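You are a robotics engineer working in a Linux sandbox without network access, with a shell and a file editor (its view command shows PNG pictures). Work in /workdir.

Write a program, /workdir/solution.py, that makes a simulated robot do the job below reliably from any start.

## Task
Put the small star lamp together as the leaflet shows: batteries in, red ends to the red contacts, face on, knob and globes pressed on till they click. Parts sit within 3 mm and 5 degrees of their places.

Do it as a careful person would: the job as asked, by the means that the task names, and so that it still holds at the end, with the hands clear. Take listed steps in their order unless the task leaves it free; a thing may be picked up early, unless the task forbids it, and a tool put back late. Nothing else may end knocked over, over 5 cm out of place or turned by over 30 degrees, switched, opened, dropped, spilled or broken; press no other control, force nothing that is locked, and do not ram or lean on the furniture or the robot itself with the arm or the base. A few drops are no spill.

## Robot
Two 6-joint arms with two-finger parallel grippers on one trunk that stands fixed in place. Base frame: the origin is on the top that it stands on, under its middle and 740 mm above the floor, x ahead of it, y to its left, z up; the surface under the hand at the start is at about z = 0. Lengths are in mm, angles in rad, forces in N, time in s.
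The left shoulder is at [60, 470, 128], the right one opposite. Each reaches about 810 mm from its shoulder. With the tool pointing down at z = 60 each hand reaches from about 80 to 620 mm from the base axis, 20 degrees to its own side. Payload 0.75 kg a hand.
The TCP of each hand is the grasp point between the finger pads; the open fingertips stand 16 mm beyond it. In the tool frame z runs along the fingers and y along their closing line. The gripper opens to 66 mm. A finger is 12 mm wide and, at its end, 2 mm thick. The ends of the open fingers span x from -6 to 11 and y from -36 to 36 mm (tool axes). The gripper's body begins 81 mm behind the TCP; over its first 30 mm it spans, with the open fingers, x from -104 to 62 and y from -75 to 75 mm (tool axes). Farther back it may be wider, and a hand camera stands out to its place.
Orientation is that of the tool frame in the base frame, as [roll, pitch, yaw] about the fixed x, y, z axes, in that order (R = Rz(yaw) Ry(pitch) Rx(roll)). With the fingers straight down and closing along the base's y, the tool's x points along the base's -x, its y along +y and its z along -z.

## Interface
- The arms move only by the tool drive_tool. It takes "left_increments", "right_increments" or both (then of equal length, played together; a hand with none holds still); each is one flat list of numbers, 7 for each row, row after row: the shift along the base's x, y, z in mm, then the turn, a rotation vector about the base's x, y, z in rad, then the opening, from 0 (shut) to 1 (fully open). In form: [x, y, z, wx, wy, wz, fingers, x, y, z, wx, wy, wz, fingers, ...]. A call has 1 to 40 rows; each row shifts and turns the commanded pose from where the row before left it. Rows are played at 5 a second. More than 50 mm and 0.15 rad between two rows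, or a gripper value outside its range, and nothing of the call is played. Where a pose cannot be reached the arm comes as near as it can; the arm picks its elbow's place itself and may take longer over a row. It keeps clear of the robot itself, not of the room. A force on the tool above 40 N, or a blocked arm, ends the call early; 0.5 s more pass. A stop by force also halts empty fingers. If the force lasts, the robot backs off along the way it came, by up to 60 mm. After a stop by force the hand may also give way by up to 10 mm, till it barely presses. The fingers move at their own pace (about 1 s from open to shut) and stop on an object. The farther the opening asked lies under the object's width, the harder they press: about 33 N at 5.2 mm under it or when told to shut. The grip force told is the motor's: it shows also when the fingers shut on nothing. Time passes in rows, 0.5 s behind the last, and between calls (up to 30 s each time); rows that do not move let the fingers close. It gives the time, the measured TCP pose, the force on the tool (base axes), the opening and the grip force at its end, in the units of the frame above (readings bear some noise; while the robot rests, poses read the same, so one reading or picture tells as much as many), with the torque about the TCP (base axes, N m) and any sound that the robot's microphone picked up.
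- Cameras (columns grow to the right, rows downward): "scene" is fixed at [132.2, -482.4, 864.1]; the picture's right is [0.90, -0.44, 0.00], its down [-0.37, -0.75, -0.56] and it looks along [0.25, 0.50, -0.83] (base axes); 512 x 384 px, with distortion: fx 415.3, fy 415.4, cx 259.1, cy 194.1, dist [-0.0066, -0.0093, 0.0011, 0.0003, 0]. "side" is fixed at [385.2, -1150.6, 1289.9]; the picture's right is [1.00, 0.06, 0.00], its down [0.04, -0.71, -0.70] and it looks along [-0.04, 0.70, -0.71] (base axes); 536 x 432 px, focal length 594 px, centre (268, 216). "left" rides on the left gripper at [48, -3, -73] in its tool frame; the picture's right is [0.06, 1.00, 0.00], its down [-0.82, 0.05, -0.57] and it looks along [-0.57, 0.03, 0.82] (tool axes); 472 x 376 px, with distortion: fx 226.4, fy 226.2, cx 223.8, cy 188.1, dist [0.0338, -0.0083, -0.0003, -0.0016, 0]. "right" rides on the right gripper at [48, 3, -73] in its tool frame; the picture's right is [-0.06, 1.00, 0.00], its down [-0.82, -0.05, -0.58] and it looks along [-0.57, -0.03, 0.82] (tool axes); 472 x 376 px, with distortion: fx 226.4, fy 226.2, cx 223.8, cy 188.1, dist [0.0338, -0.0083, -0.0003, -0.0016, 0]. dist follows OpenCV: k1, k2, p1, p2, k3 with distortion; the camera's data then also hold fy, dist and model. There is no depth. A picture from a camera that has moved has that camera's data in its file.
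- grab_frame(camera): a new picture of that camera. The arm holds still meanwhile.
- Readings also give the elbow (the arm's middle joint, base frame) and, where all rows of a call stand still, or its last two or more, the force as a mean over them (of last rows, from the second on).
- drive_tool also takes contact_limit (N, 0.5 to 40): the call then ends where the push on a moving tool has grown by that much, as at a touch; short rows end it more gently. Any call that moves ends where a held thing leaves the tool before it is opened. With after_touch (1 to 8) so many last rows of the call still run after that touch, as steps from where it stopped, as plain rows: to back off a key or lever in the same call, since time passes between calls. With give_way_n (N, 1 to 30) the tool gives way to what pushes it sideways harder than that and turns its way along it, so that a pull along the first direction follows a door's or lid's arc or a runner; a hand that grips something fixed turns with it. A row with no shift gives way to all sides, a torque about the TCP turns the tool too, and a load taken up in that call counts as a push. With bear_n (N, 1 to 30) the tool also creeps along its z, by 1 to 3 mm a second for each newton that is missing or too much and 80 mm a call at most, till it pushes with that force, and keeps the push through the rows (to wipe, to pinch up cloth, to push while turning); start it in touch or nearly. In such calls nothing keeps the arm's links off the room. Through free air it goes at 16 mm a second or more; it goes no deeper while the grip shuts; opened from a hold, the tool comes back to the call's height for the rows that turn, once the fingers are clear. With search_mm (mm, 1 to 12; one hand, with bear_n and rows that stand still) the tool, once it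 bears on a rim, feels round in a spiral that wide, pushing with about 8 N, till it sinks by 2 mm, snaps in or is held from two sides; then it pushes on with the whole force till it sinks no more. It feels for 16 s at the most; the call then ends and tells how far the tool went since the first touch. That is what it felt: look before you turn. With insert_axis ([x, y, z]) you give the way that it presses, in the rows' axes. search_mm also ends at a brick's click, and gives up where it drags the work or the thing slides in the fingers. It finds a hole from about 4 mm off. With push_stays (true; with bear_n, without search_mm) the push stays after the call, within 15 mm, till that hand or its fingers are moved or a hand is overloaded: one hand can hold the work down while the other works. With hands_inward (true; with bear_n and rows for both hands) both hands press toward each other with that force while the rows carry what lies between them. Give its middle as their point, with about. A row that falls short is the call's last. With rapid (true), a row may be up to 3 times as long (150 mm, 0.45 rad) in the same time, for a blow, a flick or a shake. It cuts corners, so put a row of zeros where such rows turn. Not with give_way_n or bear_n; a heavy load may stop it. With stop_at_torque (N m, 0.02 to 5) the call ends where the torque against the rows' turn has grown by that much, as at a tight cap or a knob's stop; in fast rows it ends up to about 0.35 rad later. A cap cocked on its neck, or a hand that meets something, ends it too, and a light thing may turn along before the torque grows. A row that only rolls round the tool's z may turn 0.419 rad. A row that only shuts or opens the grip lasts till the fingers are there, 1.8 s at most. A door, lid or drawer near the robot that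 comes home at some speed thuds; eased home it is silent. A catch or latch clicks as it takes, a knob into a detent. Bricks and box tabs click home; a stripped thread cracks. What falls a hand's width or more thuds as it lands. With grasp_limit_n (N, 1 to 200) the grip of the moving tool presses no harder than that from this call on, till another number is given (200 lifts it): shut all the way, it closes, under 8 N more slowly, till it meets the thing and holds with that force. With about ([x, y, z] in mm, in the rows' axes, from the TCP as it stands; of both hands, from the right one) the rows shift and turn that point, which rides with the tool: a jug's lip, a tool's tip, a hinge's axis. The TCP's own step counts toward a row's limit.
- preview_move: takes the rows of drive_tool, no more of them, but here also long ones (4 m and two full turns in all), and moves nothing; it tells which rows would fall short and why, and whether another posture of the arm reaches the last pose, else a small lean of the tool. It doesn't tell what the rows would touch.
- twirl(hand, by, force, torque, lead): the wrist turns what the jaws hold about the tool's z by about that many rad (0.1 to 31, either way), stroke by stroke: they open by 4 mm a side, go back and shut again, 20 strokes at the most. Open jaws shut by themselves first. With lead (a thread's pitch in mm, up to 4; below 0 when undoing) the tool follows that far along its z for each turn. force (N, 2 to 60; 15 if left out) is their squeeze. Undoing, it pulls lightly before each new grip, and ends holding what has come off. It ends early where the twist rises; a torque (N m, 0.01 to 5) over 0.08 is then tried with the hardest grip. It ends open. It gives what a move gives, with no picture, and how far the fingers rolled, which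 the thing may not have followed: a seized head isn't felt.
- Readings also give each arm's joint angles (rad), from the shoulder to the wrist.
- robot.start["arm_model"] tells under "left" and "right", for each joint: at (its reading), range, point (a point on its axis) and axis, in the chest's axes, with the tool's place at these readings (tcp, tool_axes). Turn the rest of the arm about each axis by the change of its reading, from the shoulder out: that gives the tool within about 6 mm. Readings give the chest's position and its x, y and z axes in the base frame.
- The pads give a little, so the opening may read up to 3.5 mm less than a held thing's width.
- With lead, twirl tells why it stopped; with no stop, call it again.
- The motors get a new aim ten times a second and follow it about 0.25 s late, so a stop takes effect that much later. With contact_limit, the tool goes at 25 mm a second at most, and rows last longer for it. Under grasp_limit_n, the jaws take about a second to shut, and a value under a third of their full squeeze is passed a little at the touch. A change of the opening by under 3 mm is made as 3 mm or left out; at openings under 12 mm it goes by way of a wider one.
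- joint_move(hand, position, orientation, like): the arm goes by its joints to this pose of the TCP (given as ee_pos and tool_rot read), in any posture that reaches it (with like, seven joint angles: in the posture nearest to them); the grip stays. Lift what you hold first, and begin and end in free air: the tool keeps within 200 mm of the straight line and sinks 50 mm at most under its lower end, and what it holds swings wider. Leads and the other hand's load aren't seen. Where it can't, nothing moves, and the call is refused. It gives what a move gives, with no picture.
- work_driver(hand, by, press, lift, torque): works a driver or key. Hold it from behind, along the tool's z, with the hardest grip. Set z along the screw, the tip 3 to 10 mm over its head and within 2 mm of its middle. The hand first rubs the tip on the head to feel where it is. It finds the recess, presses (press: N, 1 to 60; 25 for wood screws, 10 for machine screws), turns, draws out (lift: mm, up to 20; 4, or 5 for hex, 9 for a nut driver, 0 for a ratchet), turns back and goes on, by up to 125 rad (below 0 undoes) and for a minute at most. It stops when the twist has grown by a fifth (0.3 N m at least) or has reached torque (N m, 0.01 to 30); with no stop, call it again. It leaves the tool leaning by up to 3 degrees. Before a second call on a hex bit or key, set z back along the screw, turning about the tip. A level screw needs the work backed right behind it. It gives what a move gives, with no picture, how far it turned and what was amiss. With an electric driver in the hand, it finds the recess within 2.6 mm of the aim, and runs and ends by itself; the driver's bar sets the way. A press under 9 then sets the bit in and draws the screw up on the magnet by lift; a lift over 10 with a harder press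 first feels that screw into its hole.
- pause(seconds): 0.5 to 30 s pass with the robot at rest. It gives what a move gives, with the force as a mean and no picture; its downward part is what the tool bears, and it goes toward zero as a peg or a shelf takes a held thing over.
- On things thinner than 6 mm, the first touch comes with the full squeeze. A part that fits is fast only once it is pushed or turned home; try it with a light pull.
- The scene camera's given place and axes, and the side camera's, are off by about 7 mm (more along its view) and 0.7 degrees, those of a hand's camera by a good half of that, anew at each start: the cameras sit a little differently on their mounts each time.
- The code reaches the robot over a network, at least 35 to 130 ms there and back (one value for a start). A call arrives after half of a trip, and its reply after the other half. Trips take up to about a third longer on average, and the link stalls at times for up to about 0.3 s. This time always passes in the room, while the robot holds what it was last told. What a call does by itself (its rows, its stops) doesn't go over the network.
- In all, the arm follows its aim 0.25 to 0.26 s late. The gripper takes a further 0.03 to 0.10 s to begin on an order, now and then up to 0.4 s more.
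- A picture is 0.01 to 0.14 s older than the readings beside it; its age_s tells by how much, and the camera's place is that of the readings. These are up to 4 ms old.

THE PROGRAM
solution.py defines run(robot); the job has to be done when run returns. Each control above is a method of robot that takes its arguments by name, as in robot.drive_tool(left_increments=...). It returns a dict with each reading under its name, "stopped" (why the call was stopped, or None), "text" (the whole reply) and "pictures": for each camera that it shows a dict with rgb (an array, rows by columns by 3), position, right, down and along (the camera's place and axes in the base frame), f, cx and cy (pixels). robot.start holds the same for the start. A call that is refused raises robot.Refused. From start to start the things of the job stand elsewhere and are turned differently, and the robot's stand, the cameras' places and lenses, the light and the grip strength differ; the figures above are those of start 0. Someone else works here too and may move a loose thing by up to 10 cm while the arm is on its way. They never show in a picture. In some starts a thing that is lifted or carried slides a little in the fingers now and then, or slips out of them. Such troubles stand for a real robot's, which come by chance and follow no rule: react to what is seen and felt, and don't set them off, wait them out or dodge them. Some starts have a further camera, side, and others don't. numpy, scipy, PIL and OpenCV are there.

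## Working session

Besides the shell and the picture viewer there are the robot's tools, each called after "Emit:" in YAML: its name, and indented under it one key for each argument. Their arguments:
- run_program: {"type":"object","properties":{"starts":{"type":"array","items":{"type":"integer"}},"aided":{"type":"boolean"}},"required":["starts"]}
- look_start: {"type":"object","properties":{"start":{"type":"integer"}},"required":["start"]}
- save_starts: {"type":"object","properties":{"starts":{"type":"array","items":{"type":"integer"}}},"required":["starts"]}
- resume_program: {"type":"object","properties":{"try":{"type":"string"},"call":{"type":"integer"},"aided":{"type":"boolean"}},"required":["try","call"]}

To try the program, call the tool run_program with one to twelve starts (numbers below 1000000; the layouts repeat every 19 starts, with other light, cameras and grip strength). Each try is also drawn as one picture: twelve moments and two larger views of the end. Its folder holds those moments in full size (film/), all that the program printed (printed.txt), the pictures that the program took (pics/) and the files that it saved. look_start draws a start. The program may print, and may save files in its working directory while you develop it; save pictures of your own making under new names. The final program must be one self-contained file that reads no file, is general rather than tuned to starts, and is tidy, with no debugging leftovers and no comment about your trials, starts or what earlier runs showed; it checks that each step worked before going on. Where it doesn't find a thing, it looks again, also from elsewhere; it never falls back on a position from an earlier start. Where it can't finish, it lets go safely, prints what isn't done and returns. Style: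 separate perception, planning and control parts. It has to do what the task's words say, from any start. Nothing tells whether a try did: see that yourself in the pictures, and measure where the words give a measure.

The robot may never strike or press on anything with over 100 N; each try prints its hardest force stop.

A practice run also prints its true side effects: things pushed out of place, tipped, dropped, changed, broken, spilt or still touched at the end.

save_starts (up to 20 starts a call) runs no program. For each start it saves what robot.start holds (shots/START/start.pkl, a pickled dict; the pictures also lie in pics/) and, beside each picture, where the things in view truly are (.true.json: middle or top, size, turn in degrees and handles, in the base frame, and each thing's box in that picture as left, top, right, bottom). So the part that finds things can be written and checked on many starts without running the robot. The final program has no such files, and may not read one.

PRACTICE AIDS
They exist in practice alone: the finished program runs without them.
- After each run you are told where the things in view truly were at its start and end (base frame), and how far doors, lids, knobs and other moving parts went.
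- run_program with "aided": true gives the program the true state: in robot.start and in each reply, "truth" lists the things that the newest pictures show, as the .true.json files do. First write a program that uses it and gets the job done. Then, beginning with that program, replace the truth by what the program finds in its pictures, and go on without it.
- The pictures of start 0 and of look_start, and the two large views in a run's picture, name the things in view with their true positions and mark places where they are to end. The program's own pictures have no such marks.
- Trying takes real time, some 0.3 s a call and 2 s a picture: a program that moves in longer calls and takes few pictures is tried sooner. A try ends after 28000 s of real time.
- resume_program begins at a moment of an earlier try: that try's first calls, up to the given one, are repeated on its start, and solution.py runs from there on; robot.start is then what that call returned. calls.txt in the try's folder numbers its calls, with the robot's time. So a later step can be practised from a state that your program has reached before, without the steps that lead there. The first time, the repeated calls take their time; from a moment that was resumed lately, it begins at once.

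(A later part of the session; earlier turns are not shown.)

```bash
cd /workdir && cat src/b_shapes.py src/f_scene.py
```

```text
# ======================================================================
# Perception: the shapes of the things, each in its own frame
# ======================================================================

POSTS = np.vstack([np.zeros(3), 76 * heading(np.arange(5) * 72 * DEG)])
POST_RADIUS, POST_TOP = 4.75, 58.4
CASE_STAR, CASE_TOP, CASE_WALL = (127.7, 61.75), 30.0, 3.45
HOLDERS = np.array([[-21.0, 0, 17], [21.0, 0, 17]])      # a seated battery's middle; it lies along y
SPINDLE, SPINDLE_TOP = np.array([-43.0, 0, 0]), 45.5
FACE_STAR, FACE_TOP = (132.0, 64.6), 8.3
COLLAR_RADIUS, COLLAR_BORE, COLLAR_TOP = 11.2, 5.55, 20.2
RING_RADIUS, RING_BORE = 11.7, 4.0
BATTERY_RADIUS, BATTERY_HALF, BATTERY_BAND = 7.0, 25.0, 12.0    # along x; red from the band to +x
KNOB_RADIUS, KNOB_HALF = 9.0, 7.0
BALL_RADIUS, CAP_RADIUS, CAP_END = 13.9, 9.0, 20.2      # origin in the ball, the cap toward -z
KNOB_SEAT, GLOBE_SEAT = 45.3, 71.2                      # heights of their origins on the lamp
CARD_HALF = np.array([42.0, 35, 4])                     # the batteries' card: half length, half width, top
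CARD_PEGS = np.array([[x, y, 9.0] for x in (-32, -13, 13, 32) for y in (-20, 20)])
GLOBE_TILT = 77 * DEG                                   # of a globe that lies on the table

# One open finger in the tool frame: the tip's two corners and the roots of its two long edges.
FINGER = np.array([[8.74, 33.14, 16.88], [-1.19, 32.71, 15.85], [-25.1, 39.4, -50], [19.0, 56.3, -35]])
FULL_OPENING = 66.0


def joined(*edges):
    """Edges are pairs of points and tangents."""
    return tuple(np.concatenate(part) for part in zip(*edges))


def kept(edges, keep):
    return edges[0][keep], edges[1][keep]


def segments(starts, ends, count):
    along = np.linspace(0.06, 0.94, count)[:, None]
    starts, ends = np.atleast_2d(starts), np.atleast_2d(ends)
    return (starts[:, None] + (ends - starts)[:, None] * along).reshape(-1, 3), \
        np.repeat(unit(ends - starts), count, 0)


def circles(centres, radius, count):
    angles = np.arange(count) * 2 * np.pi / count
    centres = np.atleast_2d(centres)
    return (centres[:, None] + radius * heading(angles)).reshape(-1, 3), \
        np.tile(heading(angles + np.pi / 2), (len(centres), 1))


def facing(eye, edges):
    """How squarely the upright face under a counter-clockwise edge looks at the eye."""
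    return np.sum(np.cross(edges[1], Z) * unit(eye - edges[0]), -1)


def flanks(eye, feet, radius, low, high, count):
    """The two outline edges of upright cylinders."""
    feet = np.atleast_2d(feet)
    sight = eye - feet
    swing = np.arccos(np.minimum(radius / np.hypot(sight[:, 0], sight[:, 1]), 1))
    feet = np.vstack([(feet + radius * heading(bearing(sight) + side * swing))[swing > 1.15]
                      for side in (-1, 1)])
    return segments(feet + low * Z, feet + high * Z, count)


def star_corners(star):
    return heading(np.arange(10) * 36 * DEG) * np.tile(star, 5)[:, None]


def star_distance(points, star):
    """Distance beyond the nearest side of a five-pointed star; negative inside."""
    tip, notch = star_corners(star)[:2]
    folded = heading(np.abs(wrap(bearing(points), 72 * DEG))) * np.hypot(points[..., :1], points[..., 1:2])
    return (folded - tip) @ unit(np.cross(notch - tip, Z))


def wall_distance(points):
    """Level distance from the case's wall."""
    return np.abs(star_distance(points, CASE_STAR) + CASE_WALL / 2) - CASE_WALL / 2


def star_edges(star, z, count, inset=0.0):
    corners = star_corners(star) * (1 + inset / star_distance(np.zeros(3), star)) + z * Z
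    return segments(corners, np.roll(corners, -1, 0), count)


def sight_lines(eye, points, length=110):
    return points[:, None] + unit(eye - points)[:, None] * np.arange(1.5, length, 2)[:, None]


def behind_rods(eye, points, feet, radius, top):
    """Which points an upright cylinder hides from the eye, other than their own."""
    lines = sight_lines(eye, points)
    inside = np.linalg.norm(lines[..., None, :2] - feet[:, :2], axis=-1) < radius + 1
    own = np.linalg.norm(points[:, None, :2] - feet[:, :2], axis=-1) < radius + 1.2
    return (inside & (lines[..., 2:] < top) & ~own[:, None]).any((1, 2))


def post_edges(eye, feet, low):
    dots = circles(feet + POST_TOP * Z, 3.1, 6)
    return joined(flanks(eye, feet, POST_RADIUS, low, 54, int((54 - low) / 7) + 1),
                  kept(dots, unit(eye - dots[0])[:, 2] > 0.6))


def case_shape(eye):
    """The edges of the open case that show from the eye."""
    rim, foot = star_edges(CASE_STAR, CASE_TOP, 12), star_edges(CASE_STAR, 0, 12)
    edges = joined(kept(rim, facing(eye, rim) < 0), kept(foot, facing(eye, foot) > 0.08),
                   star_edges(CASE_STAR, CASE_TOP, 8, CASE_WALL), post_edges(eye, POSTS, 10), holder_shape(eye))
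    lines = sight_lines(eye, edges[0])
    in_wall = (wall_distance(lines) < -0.2) & (lines[..., 2] < CASE_TOP)
    return kept(edges, ~in_wall.any(1) & ~behind_rods(eye, edges[0], POSTS, POST_RADIUS, POST_TOP))


def face_shape(eye):
    """The edges of the face plate's upper side; its frame is that of the plate lying on the table."""
    flat = joined(star_edges(FACE_STAR, FACE_TOP, 12), circles(SPINDLE + FACE_TOP * Z, RING_RADIUS, 12),
                  circles(SPINDLE + FACE_TOP * Z, RING_BORE, 6))
    return joined(kept(flat, ~behind_rods(eye, flat[0], POSTS, COLLAR_RADIUS, COLLAR_TOP)),
                  circles(POSTS + COLLAR_TOP * Z, COLLAR_RADIUS, 12), circles(POSTS + COLLAR_TOP * Z, COLLAR_BORE, 8))


def lamp_shape(eye):
    """The edges of the case with its face on."""
    points, tangents = face_shape(eye - CASE_TOP * Z)
    return joined((points + CASE_TOP * Z, tangents), post_edges(eye, POSTS, CASE_TOP + COLLAR_TOP + 1))


def ring_shape(eye):
    """The white ring, which tells one point of the face from the other four."""
    return joined(circles(SPINDLE + FACE_TOP * Z, RING_RADIUS, 24), circles(SPINDLE + FACE_TOP * Z, RING_BORE, 8))


def holder_shape(eye):
    """The battery holders' sides, which tell one point of the case from the other four."""
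    sides = np.array([[x + 10.25 * s, -13 * s, 10] for x in HOLDERS[:, 0] for s in (-1, 1)])
    edges = segments(sides, sides * [1, -1, 1], 5)
    return kept(edges, facing(eye, edges) < 0.03)


def card_shape(eye):
    corners = CARD_HALF * [[1, 1, 1], [-1, 1, 1], [-1, -1, 1], [1, -1, 1]]
    return segments(corners, np.roll(corners, -1, 0), 12)


def card_distance(points):
    return (np.abs(points) - CARD_HALF)[..., :2].max(-1)


def hidden_by(shape, spheres):
    """The shape without what lies behind these spheres, given as rows of centre and radius."""
    def rest(eye):
        edges = shape(eye)
        sight, inward = unit(eye - edges[0])[:, None], spheres[:, :3] - edges[0][:, None]
        behind = (np.linalg.norm(np.cross(inward, sight), axis=-1) < spheres[:, 3] + 1) & (
            np.sum(inward * sight, -1) > -spheres[:, 3])
        return kept(edges, ~behind.any(1))
    return rest


def drum_edges(eye, radius, low, high, count=16):
    """The outline and the near end's rim of a cylinder about the z axis."""
    parts = [flanks(eye, np.zeros(3), radius, low, high, max(2, int((high - low) / 4)))]
    for z, outward in ((low, -1), (high, 1)):
        rim = circles(z * Z, radius, count)
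        parts.append(kept(rim, (facing(eye, rim) > 0) | ((eye[2] - z) * outward > 0)))
    return joined(*parts)


def knob_shape(eye):
    return drum_edges(eye, KNOB_RADIUS, -KNOB_HALF, KNOB_HALF, 20)


def battery_shape(eye):
    lay = spin(1, np.pi / 2)
    band = circles(BATTERY_BAND * Z, BATTERY_RADIUS, 16)
    edges = joined(drum_edges(eye @ lay, BATTERY_RADIUS, -BATTERY_HALF, BATTERY_HALF),
                   kept(band, facing(eye @ lay, band) > 0.2))
    return edges[0] @ lay.T, edges[1] @ lay.T


def ball_shape(eye, count=28):
    sight, ratio = unit(eye), BALL_RADIUS / np.linalg.norm(eye)
    across = unit(np.cross(sight, [0.6, 0.48, 0.64]))
    frame = np.array([across, np.cross(sight, across), sight])
    points, tangents = circles(BALL_RADIUS * ratio * Z, BALL_RADIUS * np.sqrt(1 - ratio ** 2), count)
    return points @ frame, tangents @ frame


def globe_shape(eye):
    neck = -np.sqrt(BALL_RADIUS ** 2 - CAP_RADIUS ** 2)
    ball, cap = ball_shape(eye), drum_edges(eye, CAP_RADIUS, -CAP_END, neck - 0.5, 20)
    to_cap = unit(cap[0] - eye)
    nearest = eye + to_cap * np.minimum(-to_cap @ eye, np.linalg.norm(cap[0] - eye, axis=1))[:, None]
    lines = ball[0][:, None] + unit(eye - ball[0])[:, None] * np.arange(0, 25, 2)[:, None]
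    in_cap = (np.hypot(lines[..., 0], lines[..., 1]) < CAP_RADIUS) & (np.abs(lines[..., 2] + 15) < 5.5)
    return joined(kept(ball, ~in_cap.any(1)), kept(cap, np.linalg.norm(nearest, axis=1) > BALL_RADIUS + 0.1))


def finger_corners(opening):
    one = FINGER - (FULL_OPENING - opening) / 2 * Y
    return one, one * [1, -1, 1]


def finger_shape(eye):
    return joined(*[segments(corners[a], corners[b], count) for corners in finger_corners(FULL_OPENING)
                    for a, b, count in ((0, 1, 5), (1, 2, 14), (0, 3, 12))])


@dataclass(frozen=True)
class Kind:
    shape: object
    balls: np.ndarray       # rows of centre and radius that fill its bulk
    rest: float             # its origin's height when it stands on something
    axis: np.ndarray        # it looks the same when turned about this, if it is round
    entry: float            # how far over its seat it first touches it


def balls(centres, radius):
    return np.array([[*centre, radius] for centre in np.atleast_2d(centres)])


KINDS = {
    "battery": Kind(battery_shape, balls(np.outer((-20, -10, 0, 10, 20), X), 7.5), BATTERY_RADIUS, X, 6.5),
    "face": Kind(face_shape, balls(POSTS + 10 * Z, 12.5), 0.0, Z, POST_TOP - CASE_TOP),
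    "knob": Kind(knob_shape, balls(0 * Z, 10.5), KNOB_HALF, Z, 7.2),
    "globe": Kind(globe_shape, np.vstack([balls(0 * Z, 14), balls(-14 * Z, 10)]), CAP_END, Z, 7.4),
}


# ======================================================================
# Perception: what is known of the scene
# ======================================================================

class Room:
    """Where other things may stand: all space, less that through which the table has been seen."""

    LOW, CELL, SIZE = np.array([-140.0, -650.0, 5.0]), 10, (90, 131, 29)

    def __init__(self):
        self.cells = np.float32(self.LOW + self.CELL * np.moveaxis(np.indices(self.SIZE), 0, -1))
        self.seen, self.clear = np.zeros((2, *self.SIZE), np.float32)
        self.glaring = np.zeros(self.SIZE[:2], np.float32)
        self.field = None

    @staticmethod
    def below(picture, points):
        """Which points the camera looks down on steeply enough to have the table behind them."""
        return picture.pose.p[2] - points[..., 2] > 20 + 0.7 * apart(points, picture.pose.p)

    def carve(self, picture):
        steep = self.below(picture, self.cells)
        pixels = picture.project(self.cells[steep])
        shown = picture.open_at(pixels)
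        self.seen[steep] += shown
        self.clear[steep] += shown & (sample(cv2.erode(picture.paint[..., WOOD], np.ones((3, 3))), pixels) > 200)
        ground = picture.project(self.cells[:, :, 0])
        self.glaring += steep[:, :, 0] * picture.open_at(ground) * sample(picture.glare, ground)

    def build(self, centre, known):
        """Makes the distance field; known marks the columns that hold a thing with a model of its own.

        What hasn't been seen is taken to be low near the work and tall behind it, and to stand
        upright or lean back on a foot that hides the table.
        """
        x, z = self.cells[..., 0], self.cells[..., 2]
        tallest = np.select([x < -40, x > centre[0] + 200, apart(self.cells, centre) < 330], [0, 270, 120], 160)
        solid = (z < tallest) & (self.clear < np.maximum(1, np.where(z < 90, 0.3, 0.15) * self.seen)) & ~known[..., None]
        foot = self.clear[..., 0] <= 0.8 * self.seen[..., 0]
        solid[..., :9] = (solid[..., :9] | solid[..., 2:9].any(-1, keepdims=True)) & foot[..., None]
        for k in range(9, self.SIZE[2]):
            solid[..., k] &= solid[..., k - 1] | np.roll(solid[..., k - 1], k % 2, axis=0)
        outside, inside = ndimage.distance_transform_edt(~solid), ndimage.distance_transform_edt(solid)
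        self.field = np.float32(self.CELL * np.where(solid, 1 - inside, outside))

    def _read(self, grid, points):
        index = np.moveaxis((points - self.LOW)[..., :grid.ndim] / self.CELL, -1, 0)
        return ndimage.map_coordinates(grid, index, order=1, mode="nearest")

    def distance(self, points):
        return self._read(self.field, points) + np.maximum(points[..., 2] - self.cells[0, 0, -1, 2], 0)

    def glare(self, points):
        return self._read(ndimage.uniform_filter(self.glaring / (self.seen[..., 0] + 0.1), 5), points)


@dataclass(eq=False)
class Seat:
    kind: str
    pose: Pose          # of the part when it is home, in the case's frame
    filled: bool = False
    failures: int = 0
    presses: int = 0    # from above, on the part that was laid on it last


def lamp_seats(pictures, case):
    return ([Seat("battery", Pose(holder, spin(2, bearing(red_contact(pictures, case, holder))))) for holder in HOLDERS]
            + [Seat("face", level_pose(0, 0, 0, CASE_TOP)), Seat("knob", Pose(SPINDLE + KNOB_SEAT * Z, np.eye(3)))]
            + [Seat("globe", Pose(post + GLOBE_SEAT * Z, np.eye(3))) for post in POSTS])


def rod_distance(points, rods):
    """Distance to round-topped upright rods, given as rows of their top's centre and their radius."""
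    x, y, z = np.moveaxis(np.float32(points), -1, 0)
    nearest = np.full(x.shape, 1e3, np.float32)
    for a, b, top, radius in np.float32(rods):
        np.minimum(nearest, np.sqrt((x - a) ** 2 + (y - b) ** 2 + np.maximum(z - top, 0) ** 2) - radius, nearest)
    return nearest


def slab_distance(beyond, above):
    """Distance to an upright body, from that beyond its outline and that above its top."""
    return np.hypot(np.maximum(beyond, 0), np.maximum(above, 0)) + np.minimum(np.maximum(beyond, above), 0)


class Scene:
    """The case with its seats, the loose parts, the robot's own body and the room round them."""

    TRUNK = np.array([[0, 0, 45, 56], [0, 0, 110, 42], [0, 0, 2000, 24]])

    def __init__(self, shoulders):
        self.case, self.card, self.seats, self.parts, self.room = level_pose(300, 0, 0), None, [], [], Room()
        self.body = np.vstack([self.TRUNK, *[[[x, y, 140, 92], [x, y, -20, 112]] for x, y, _ in shoulders]])
        self.rebuild()

    @property
    def closed(self):
        return any(seat.filled for seat in self.seats if seat.kind == "face")

    def open_seats(self, kind):
        return [seat for seat in self.seats if seat.kind == kind and not seat.filled]

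    def loose(self, kind):
        return [part for part in self.parts if part.kind == kind]

    def seated(self):
        return [Part(seat.kind, self.case @ seat.pose) for seat in self.seats if seat.filled]

    def shape(self):
        """The edges of the lamp as far as it is built."""
        globes = [seat.pose.p for seat in self.seats if seat.filled and seat.kind == "globe"]
        shape = lamp_shape if self.closed else case_shape
        return hidden_by(shape, balls(globes, BALL_RADIUS)) if globes else shape

    def on_lamp(self, part):
        return star_distance(self.case.inv()(part.pose.p), CASE_STAR) < 0

    def seat_under(self, part):
        """The open seat that a part lies on, the right way round, or None."""
        axis = KINDS[part.kind].axis
        for seat in self.open_seats(part.kind):
            home = self.case @ seat.pose
            if (apart(part.pose.p, home.p) < 5 and abs(part.pose.p[2] - home.p[2] - 4) < 8
                    and (part.pose.R @ axis) @ (home.R @ axis) > 0.96):
                return seat
        return None

    def follow_lamp(self, pictures):
        """Corrects the lamp's place, as it slides a little with each push; tells whether it may still be there."""
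        fit = max((align(pictures, self.shape(), self.case, [3, 3, 0.3, 0.002, 0.002, 0.02], reaches)
                   for reaches in ((4,), (12, 6))), key=lambda fit: fit.share)
        if fit.count > 40 and fit.share > 0.42:
            self.case = level_pose(*fit.pose.p[:2], fit.pose.yaw)
        return fit.count <= 40 or fit.share > 0.42

    def grounded(self, part, pictures):
        """The part, measured anew at the card's height if it lies on the card."""
        if self.card and part.kind != "face" and card_distance(self.card.inv()(part.pose.p)) < 0:
            raised = Part(part.kind, part.pose.shifted((CARD_HALF[2] - part.floor) * Z))
            return max(part, measure(raised, pictures, (2.5, 2.5, 0.3)), key=lambda one: one.score * (1 + one.floor / 16))
        return part

    def find_loose(self, pictures, centre, radius):
        """The parts, of the kinds still wanted, that the pictures show on the table or on the lamp."""
        found = []
        for kind in {seat.kind for seat in self.seats if not seat.filled}:
            found += [self.grounded(part, pictures) for part in find_parts(kind, pictures, centre, radius)
                      if not self.on_lamp(part)]
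            if kind != "face" and apart(centre, self.case.p) < radius + 100:
                for floor in [CASE_TOP + FACE_TOP] if self.closed else [4, 16] * (kind == "battery"):
                    found += filter(self.on_lamp, find_parts(kind, pictures, self.case.p, 115, floor))
                perched = [measure(Part(kind, (self.case @ seat.pose).shifted(height * Z)), pictures, (1.5, 1.5, 2))
                           for seat in self.open_seats(kind) for height in (1, 6) if self.closed or kind == "battery"]
                found += [part for part in perched if part.score > SURE_SCORE]
        for face in [part for part in found if part.kind == "face"]:
            found = [part for part in found
                     if part is face or star_distance(face.pose.inv()(part.pose.p), FACE_STAR) > 0]
        return found

    def note(self, found, replaced):
        """Puts new finds in place of older ones, leaving out those that a surer find rules out."""
        self.parts = [part for part in self.parts if part not in replaced]
        for part in sorted(found, key=lambda part: -part.score):
            rivals = [other for other in self.parts + self.seated() if overlap(part, other)]
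            if all(other.score < part.score for other in rivals):
                self.parts = [other for other in self.parts if other not in rivals] + [part]
        for kind in KINDS:
            spare = sorted(self.loose(kind), key=lambda part: -part.score)[len(self.open_seats(kind)):]
            self.parts = [part for part in self.parts if part not in spare or part.score > SURE_SCORE]

    def rebuild(self):
        ground = self.room.cells[:, :, 0]
        known = (rod_distance(ground, self.body) < 25) | (self.part_distance(ground * [1, 1, 0]) < 14)
        known |= apart(ground, self.case.p) < 115
        self.room.build(self.case.p, known)

    def part_distance(self, points, without=None):
        """Distance to the lamp, the card and the loose parts."""
        parts = [part for part in self.parts if part is not without] + self.seated()
        rods = [balls(self.case(POSTS + 54 * Z), 5.5), balls(self.case(SPINDLE + 43 * Z), 4)] + [
            np.c_[part.pose(KINDS[part.kind].balls[:, :3]), KINDS[part.kind].balls[:, 3]] for part in parts]
        slabs = [(self.case, wall_distance, CASE_TOP)] + [
            (part.pose, lambda local: star_distance(local, FACE_STAR), FACE_TOP) for part in parts if part.kind == "face"]
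        if self.card:
            rods.append(balls(self.card(CARD_PEGS), 3))
            slabs.append((self.card, card_distance, CARD_HALF[2]))
        rods, flat = np.vstack(rods), points.reshape(-1, 3)
        near = ((rods[:, :2] > flat[:, :2].min(0) - 90) & (rods[:, :2] < flat[:, :2].max(0) + 90)).all(1)
        nearest = rod_distance(points, rods[near])
        for pose, outline, top in slabs:
            close = (apart(points, pose.p) < 200) & (points[..., 2] < pose.p[2] + top + 70)
            local = pose.inv()(points[close])
            nearest[close] = np.minimum(nearest[close], slab_distance(outline(local), local[:, 2] - top))
        return nearest

    def fixed_distance(self, points):
        """Distance to the robot's body and to the things that are none of the job's."""
        return np.minimum(rod_distance(points, self.body), self.room.distance(points))
```

```bash
cd /workdir && cat src/g_plan.py
```

```text
# ======================================================================
# Planning: grips, places, routes and views
# ======================================================================

FINGERTIP = np.array([3.5, 0, 16.4])        # midway between the fingertips, in the tool frame
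FAR, NEAR, LIFT, ARRIVAL = 95, 42, 45, 55   # how far off a hand looks, lifts a part and arrives with it
TOO_TIGHT = 50                              # a pose that costs more than this isn't used
EXTRA_MOVE = 6                              # the cost of having to set a part down and take it again
FAILED = 7                                  # what a pose costs more each time that it hasn't worked
YAWS = np.arange(24) * 15 * DEG


def grip_pose(point, axes, depth):
    """The tool's pose with this point between the pads, depth behind the fingertips."""
    return Pose(point - axes @ (FINGERTIP - depth * Z), axes)


def tool_for(kind, held, goal, axes):
    """The tool's pose, turned no more than needed from these axes, that brings a held part to its goal."""
    if kind == "face":
        return goal @ held.inv()
    axes = righting(axes @ held.R @ KINDS[kind].axis, goal.R @ KINDS[kind].axis) @ axes
    return Pose(goal.p - axes @ held.p, axes)


def stacked(poses):
    return np.array([pose.p for pose in poses]), np.array([pose.R for pose in poses])


def hand_points(opening):
    """Points on a hand, in the tool frame, and the room that each wants round it."""
    fingers = [[x, side * (opening / 2 + thick), FINGERTIP[2] - back] for back in (0, 7, 15, 26, 40, 60)
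               for x in np.linspace(-1.5 - 0.36 * back, 9 + 0.2 * back, 2 + (back > 20))
               for thick in (1, 2.5 + 0.4 * back)[back == 0:] for side in (-1, 1)]
    outline = ((-104, 40), (-70, 55), (-35, 75), (0, 75), (35, 75), (62, 45))
    body = [[x, y * half, z] for x, half in outline for y in (-1, -0.5, 0, 0.5, 1) for z in (-81, -130)
            if z == -81 or abs(y) == 1]
    camera = [[x, y, -68] for x in (36, 62) for y in (-20, 20)]
    points = np.array(fingers + body + camera)
    return points, 2 + 0.13 * np.minimum(FINGERTIP[2] - points[:, 2], 100)


def load_points(kind, held):
    """The same for a held part."""
    own = star_edges(FACE_STAR, 0, 4)[0] if kind == "face" else np.vstack(
        [KINDS[kind].balls[:, :3] + 0.9 * KINDS[kind].balls[:, 3:] * way for way in (X, -X, Y, -Y, Z, -Z)])
    return held(own), np.full(len(own), 2.0)


def squeeze(distances, margins):
    """0 with twice the wanted room, 20 with 0.6 of it, and rising on from there."""
    return 20 * np.square(np.maximum(2 - (distances / margins).min(-1), 0) / 1.4)


def lean(axes):
    """How far a tool is from pointing straight down."""
    return np.arccos(np.clip(-axes[..., 2, 2], -1, 1))


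@dataclass(eq=False)
class Grip:
    tool: Pose
    held: Pose          # the part in the tool frame
    opening: float      # of the fingers on their way in and out
    width: float        # that they should read when shut on it
    seats: bool         # whether the part can be put into its seat like this
    cost: float
    arm: object = None


@dataclass(eq=False)
class Move:
    part: Part
    grip: Grip
    goal: Pose          # of the part
    seat: Seat          # None where the part is only set down
    cost: float
    press_only: bool = False        # where it lies on its seat already

    @property
    def tools(self):
        """The tool's poses at the move's two ends."""
        return self.grip.tool, self.goal @ self.grip.held.inv()


def ways_to_grip(part):
    def grip(axes, depth, opening, width, seats, point=part.pose.p, own_axes=part.pose.R):
        tool = grip_pose(point, axes, depth - sink * np.sin(lean(axes)))
        cost = 1.5 * (lean(axes) / 0.6) ** 2 + 4 * (opening < width + 12)
        return Grip(tool, tool.inv() @ Pose(pose.p, own_axes), opening, width, seats, cost)

    def leaning(yaws, pitches, rolls=(0,)):
        return [tool_axes(yaw, pitch * DEG, roll * DEG) for yaw in yaws for pitch in pitches for roll in rolls]

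    pose, sink = part.pose, {"globe": 0, "battery": 1.5}.get(part.kind, 4)      # a leaning fingertip goes deeper
    if part.kind == "battery":
        level = spin(2, pose.yaw) @ spin(1, -np.arcsin(pose.R[2, 0]))
        rolled = [level @ spin(0, roll * DEG) for roll in (-36, -24, -12, 0, 12, 24, 36)]
        return ([grip(own @ axes, 1, 66, 48.8, True, own_axes=own)
                 for own in rolled for axes in leaning((-np.pi / 2, np.pi / 2), (0,))]
                + [grip(own @ axes, 2, 30, 13, False, own_axes=own)
                   for own in rolled[1:-1] for axes in leaning((0, np.pi), (-30, -15, 0, 15, 30))])
    if part.kind == "face":
        return [grip(pose.R @ axes, 4.5, 40, 22.4, True, pose(15 * Z)) for axes in leaning(YAWS, (-10, 0, 10))]
    if part.lying:
        yaws = bearing(pose.R[:, 2]) + np.array([-14, 0, 14, 166, 180, 194]) * DEG
        return [grip(axes, depth, opening, 25.8, False) for depth, opening, roll in ((6, 42, 10), (4.5, 35, 17))
                for axes in leaning(yaws, (-35, -28, -14, 0, 14, 28, 42, 49), (-roll, 0, roll))
                if abs(axes[:, 1] @ pose.R[:, 2]) < 0.3]
    depth, opening, width = (3, 36, 16.8) if part.kind == "knob" else (6, 44, 25.8)
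    return [grip(axes, depth, opening, width, lean(axes) < 0.15) for opening in (opening, width + 10)
            for axes in leaning(YAWS, (-30, -18, -8, 0, 8, 18, 30))]


class Planner:
    """Chooses among poses by their cost: strain on the joints, nearness to things, earlier failures."""

    def __init__(self, scene, arms):
        self.scene, self.arms = scene, arms
        self.shunned = []       # tool poses that didn't work, with what that adds to their cost

    def crowding(self, arm, q, p, axes, opening, part=None, held=None, spare=0.0):
        """The cost of a hand's nearness to things, but for the part that it goes for or holds."""
        points, margins = hand_points(opening)
        if held:
            points, margins = joined((points, margins), load_points(part.kind, held))
        points, margins = p[:, None] + points @ np.swapaxes(axes, -1, -2), margins + spare
        elbow, wrist = arm.kin.links(q)[:2]
        forearm = wrist[:, None] + (elbow - wrist)[:, None] * np.array([0, 0.3])[:, None]
        return (squeeze(points[..., 2], margins) + squeeze(self.scene.part_distance(points, part), margins)
                + squeeze(self.scene.fixed_distance(points), margins + 1)
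                + squeeze(self.scene.fixed_distance(forearm) - 30, 12))

    def pose_cost(self, arm, p, axes, opening, backs=(0,), lifts=(), part=None):
        """The cost of tool poses, with those drawn back and lifted from them."""
        places = [p - back * axes[..., 2] for back in backs] + [p + lift * Z for lift in lifts]
        joints = [arm.calibration.readings(place, axes) for place in places]
        cost = np.max([arm.kin.strain(q) for q in joints], 0) + 0.1 * np.abs(joints[0][:, 5])
        for pose, penalty in self.shunned:
            cost += penalty * ((np.linalg.norm(p - pose.p, axis=1) < 15) & (np.sum(axes * pose.R, (1, 2)) > 2.87))
        crowding = np.zeros(len(p))
        for place, q in zip(places, joints):
            fit = cost + crowding < TOO_TIGHT
            if fit.any():
                crowding[fit] = np.maximum(crowding[fit], self.crowding(arm, q[fit], place[fit], axes[fit], opening, part))
        return np.where(cost + crowding < TOO_TIGHT, cost + crowding, np.inf)

    def grips(self, part, original=None):
        """The ways that either arm can take a part, best first; original is where it is noted as lying."""
        ways, found = ways_to_grip(part), []
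        for arm, (opening, width) in itertools.product(self.arms, {(way.opening, way.width) for way in ways}):
            some = [way for way in ways if way.opening == opening]
            tools = stacked([way.tool for way in some])
            costs = np.maximum(self.pose_cost(arm, *tools, opening, (0, 22, 55, FAR), (LIFT,), original or part),
                               self.pose_cost(arm, *tools, width, part=original or part))
            found += [replace(way, arm=arm, cost=way.cost + cost) for way, cost in zip(some, costs) if cost < np.inf]
        return sorted(found, key=lambda grip: grip.cost)

    def _place_cost(self, part, grip, goals, backs, lifts):
        p, axes = stacked(goals)
        back = grip.held.inv()
        p, axes = p + axes @ back.p, axes @ back.R
        return self.pose_cost(grip.arm, p, axes, grip.opening, backs, lifts, part) + 1.5 * (lean(axes) / 0.6) ** 2

    def seat_move(self, part, grips):
        """The best move that takes a part straight to an open seat, or None."""
        yaws = YAWS if part.kind in ("knob", "globe") else [0.0]
        options = [(seat, self.scene.case @ seat.pose @ level_pose(0, 0, yaw))
                   for seat in self.scene.open_seats(part.kind) for yaw in yaws]
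        best, tried = None, []
        for grip in (grip for grip in grips if grip.seats):
            key = grip.arm, tuple(np.round(grip.held.R[:, 2] if len(yaws) > 1 else grip.held.R.ravel(), 1))
            if key not in tried and (best is None or grip.cost < best.cost):
                tried.append(key)
                lift = max(ARRIVAL, KINDS[part.kind].entry + 30)
                costs = grip.cost + self._place_cost(part, grip, [goal for _, goal in options], (0,), (lift,))
                if costs.min() < (best.cost if best else np.inf):
                    seat, goal = options[costs.argmin()]
                    best = Move(part, grip, goal, seat, costs.min())
        return best

    def _reach(self, arm, points):
        """The strain of coming straight down on these points."""
        axes = tool_axes(bearing(points - arm.kin.shoulder))
        return np.maximum(*[arm.kin.strain(arm.calibration.readings(points + z * Z, axes)) for z in (15, 70)])

    def spots(self, part, arm, count=10):
        """Bare, roomy, shaded spots where this arm can leave a part for an arm that reaches its seat."""
        scene = self.scene
        points = ground_grid(WORKSPACE[0] + 110, WORKSPACE[1] - 100, 30, 8).reshape(-1, 3)
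        room = np.minimum(scene.fixed_distance(points), scene.part_distance(points * [1, 1, 0], part))
        room = np.minimum(room, apart(points, scene.case.p) - 100) - {"battery": 15, "face": 105}.get(part.kind, 0)
        seats = scene.case([seat.pose.p for seat in scene.open_seats(part.kind)])
        onward = np.min([self._reach(other, points) + self._reach(other, seats).min() for other in self.arms], 0)
        cost = (np.minimum(onward, 20) + np.minimum(self._reach(arm, points), 3) + 2 * scene.room.glare(points)
                + 4 * ramp(room, 85, 30) ** 2 + (apart(points, part.pose.p) + apart(points, scene.case.p)) / 250)
        cost[(room < 30) | (apart(points, arm.kin.shoulder) > 660)] = np.inf
        chosen = []
        while len(chosen) < count and cost.min() < np.inf:
            chosen.append((points[cost.argmin()] * [1, 1, 0], cost.min()))
            cost += 1.5 * (apart(points, chosen[-1][0]) < 50) + np.where(apart(points, chosen[-1][0]) < 1, np.inf, 0)
        return chosen

    @staticmethod
    def _stand_cost(grip):
        """What it costs the hand, low over a bare table, to stand a globe up with this grip."""
        tool = level_pose(0, 0, 0, CAP_END) @ grip.held.inv()
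        points, margins = hand_points(grip.opening)
        return squeeze(tool(points)[:, 2], margins) + 1.5 * (lean(tool.R) / 0.6) ** 2

    def _standing_costs(self, globe, goals):
        """For a globe laid down at each of these goals, the least cost of a grip that stands it up."""
        grips = [grip for grip in ways_to_grip(Part("globe", goals[0]))
                 if abs(grip.held.R[1, 2]) < 0.01 and grip.cost + self._stand_cost(grip) < 5.5]
        return np.min([self._stand_cost(grip) + self._place_cost(globe, replace(grip, arm=arm), goals, (0, 40, FAR), ())
                       for grip in grips for arm in self.arms], 0)

    def set_down_moves(self, part, grips, upright):
        """For each of these grips, the best moves to a few spots on the table."""
        moves = []
        for arm in self.arms:
            own = [grip for grip in grips if grip.arm is arm]
            spots = self.spots(part, arm) if own else []
            if not spots:
                continue
            goals = [level_pose(*spot[:2], yaw, KINDS[part.kind].rest) if upright else
                     lying_globe(spot + BALL_RADIUS * Z, yaw) for spot, _ in spots for yaw in YAWS]
            ahead = EXTRA_MOVE + np.repeat([cost for _, cost in spots], len(YAWS))
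            if not upright:
                ahead += EXTRA_MOVE + 4 + self._standing_costs(part, goals)
            for grip in own:
                costs = (grip.cost + ahead + self._place_cost(part, grip, goals, (0, NEAR), (LIFT,))).reshape(len(spots), -1)
                for _ in range(3):
                    i, k = np.unravel_index(costs.argmin(), costs.shape)
                    if costs[i, k] < np.inf:
                        moves.append(Move(part, grip, goals[i * len(YAWS) + k], None, costs[i, k]))
                    costs[i] += 1
                    costs[:, np.abs(wrap(YAWS - YAWS[k])) < 1] += 1.5
        return sorted(moves, key=lambda move: move.cost)

    def _onward_cost(self, move):
        """The cost of seating a part from where a move leaves it upright."""
        onward = self.seat_move(move.part, self.grips(Part(move.part.kind, move.goal), move.part))
        return onward.cost if onward else 2 * TOO_TIGHT + apart(move.goal.p, self.scene.case.p) / 20

    def press_move(self, part):
        """The move that presses a part home where it lies on its seat, unless that has been tried enough."""
        seat = self.scene.seat_under(part)
        if seat is None or seat.presses >= {"battery": 2, "face": 0}.get(part.kind, 1):
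            return None
        goal = self.scene.case @ seat.pose
        grips = [grip for grip in self.grips(Part(part.kind, goal.shifted(8 * Z)), part)
                 if grip.seats and lean(grip.tool.R) < 0.15]
        return Move(part, grips[0], goal, seat, grips[0].cost, press_only=True) if grips else None

    def next_move(self, part):
        """The best next move for a part: to its seat, or to where it can be taken better. None if none."""
        grips = self.grips(part)
        crooked = part.kind != "face" and self.scene.on_lamp(part)      # it comes straight on the table
        moves = [move for move in [self.seat_move(part, grips)] if move and not crooked]
        if moves and moves[0].cost < EXTRA_MOVE + 3:
            return moves[0]
        able = grips[:3]
        if part.lying:
            able = sorted((grip for grip in grips if self._stand_cost(grip) < TOO_TIGHT / 2),
                          key=lambda grip: grip.cost + self._stand_cost(grip))[:4]
        for move in self.set_down_moves(part, able, upright=True)[:5]:
            if all(move.cost < other.cost for other in moves):
                moves.append(replace(move, cost=move.cost + self._onward_cost(move)))
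        if part.lying and all(move.cost > 3 * EXTRA_MOVE + 4 for move in moves):
            moves += self.set_down_moves(part, grips[:3], upright=False)
        return min(moves, key=lambda move: move.cost, default=None)

    def easiest(self, parts):
        """These parts in the order in which to try them; one that is already on its way comes first."""
        def effort(part):
            costs = [grip.cost + (self._stand_cost(grip) if part.lying else 0) for grip in self.grips(part)]
            failures = sum(apart(pose.p, part.pose.p) < 25 for pose, penalty in self.shunned if penalty < TOO_TIGHT)
            return (min(costs + [TOO_TIGHT]) + 10 * failures + 60 * ramp(part.score, 0.3, LEAST_SCORE)
                    - 30 * (part.score == 1))
        return sorted(parts, key=effort) if len(parts) > 1 else parts

    def route(self, arm, target, part=None, held=None):
        """Joint positions that lead the hand, with what it holds, clear of things to the target."""
        def raised(pose, heights):
            joints = [arm.joints_for(pose.shifted(height * Z)) for height in heights]
            return [[]] + [[q] for q in joints if arm.kin.strain(q) < np.inf]

        def crowding(q):
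            return self.crowding(arm, q, *arm.calibration.tools(q), arm.width, part, held, spare=9)

        start, end, here = arm.q, arm.joints_for(target), arm.pose
        hub = arm.kin.inverse(arm.kin.shoulder * [1, 1, 0] + 340 * heading((start[0] + end[0]) / 2) + 240 * Z, DOWN)
        hub[5] = (start[5] + end[5]) / 2
        routes = [[start, *up, *via, *over, end] for up in raised(here, (45, 100))
                  for via in ([], [hub]) for over in raised(target, (45, 100))]
        paths = [np.vstack([arm.joint_path(a, b, 25) for a, b in zip(route, route[1:])]) for route in routes]
        given, best = crowding(np.array([start, end])).max(), (np.inf, None)
        for length, k in sorted((0.05 * len(path) + 0.3 * len(routes[k]), k) for k, path in enumerate(paths)):
            if length < best[0]:
                best = min(best, (length + max(crowding(paths[k]).max() - given, 0), k))
        return routes[best[1]][1:] if best[0] < 2 * TOO_TIGHT else None

    def _free_poses(self, arm, poses):
        costs = self.pose_cost(arm, *stacked(poses), FULL_OPENING)
        return [pose for pose, cost in zip(poses, costs) if cost < 8]

    @staticmethod
    def _tour(arm, poses):
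        """The poses in an order with short ways between them."""
        left, tour, q = list(poses), [], arm.q
        while left:
            tour.append(left.pop(np.argmin([np.abs((arm.joints_for(pose) - q) * [3, 3, 2, 1, 1, 1]).max() for pose in left])))
            q = arm.joints_for(tour[-1])
        return tour

    def views_of(self, arm, point, count, distances=(200, 270)):
        """Poses that look at one point from postures as unlike as can be."""
        seat = arm.calibration.seat()
        poses = self._free_poses(arm, [
            Pose(point - axes @ (seat.p + distance * unit([-0.25, 0, 0.97])), axes) for distance in distances
            for axes in (tool_axes(yaw, pitch * DEG, roll * DEG)
                         for yaw in YAWS[::2] for pitch in (-35, -15, 5, 25) for roll in (-25, 0, 25))])
        if not poses:
            return []
        joints = arm.calibration.readings(*stacked(poses)) * [2, 2, 1, 2, 2, 0.6]
        chosen = [np.argmin([lean(pose.R) + 0.1 * abs(q[5]) for pose, q in zip(poses, joints)])]
        while len(chosen) < min(count, len(poses)):
            chosen.append(np.linalg.norm(joints[:, None] - joints[chosen], axis=2).min(1).argmax())
        return self._tour(arm, [poses[k] for k in chosen])

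    def survey_views(self, centre, radius, pictures, variant=0):
        """For each arm, poses that add to these pictures until the table round a point, and the air
        over it, have been seen several times."""
        def worth(picture):
            return np.r_[0.3 * ramp(view_worth(picture, ground), 0.12, 0.45), 0.2 * picture.sees(air) * Room.below(picture, air)]

        ground = ground_grid(*WORKSPACE, 30).reshape(-1, 3)
        ground = ground[(apart(ground, centre) < radius) & (rod_distance(ground, self.scene.body) > 0)]
        air = ground[::2 if variant == 0 else len(ground)] + 170 * Z
        stations = np.vstack([ground_grid(WORKSPACE[0] + 130 + 23 * variant % 70, WORKSPACE[1] - 100, 70, z).reshape(-1, 3)
                              for z in (215, 370)])
        options = [(arm, pose) for arm in self.arms for pose in self._free_poses(arm, [arm.parked] + [
            Pose(station, tool_axes(yaw + variant, pitch * DEG)) for station in stations
            if apart(station, centre) < radius + 150 and apart(station, arm.kin.shoulder) < 620
            for yaw in YAWS[::3] for pitch in (-15, 15)])]
        gains = np.float32([worth(arm.last_picture.moved(pose @ arm.calibration.seat())) for arm, pose in options])
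        wanted = np.r_[np.full(len(ground), 0.7), np.full(len(air), 0.5)] - sum(map(worth, pictures))
        chosen = []
        while options and len(chosen) < 24:
            totals = np.minimum(gains, wanted.clip(0)) @ wanted.clip(0)
            if totals.max() < min(1.0, 0.01 * len(ground)):
                break
            chosen.append(options[totals.argmax()])
            wanted -= gains[totals.argmax()]
            gains[[np.linalg.norm(pose.p - chosen[-1][1].p) < 50 for _, pose in options]] *= 0.3
        return {arm: self._tour(arm, [pose for owner, pose in chosen if owner is arm]) for arm in self.arms}
```

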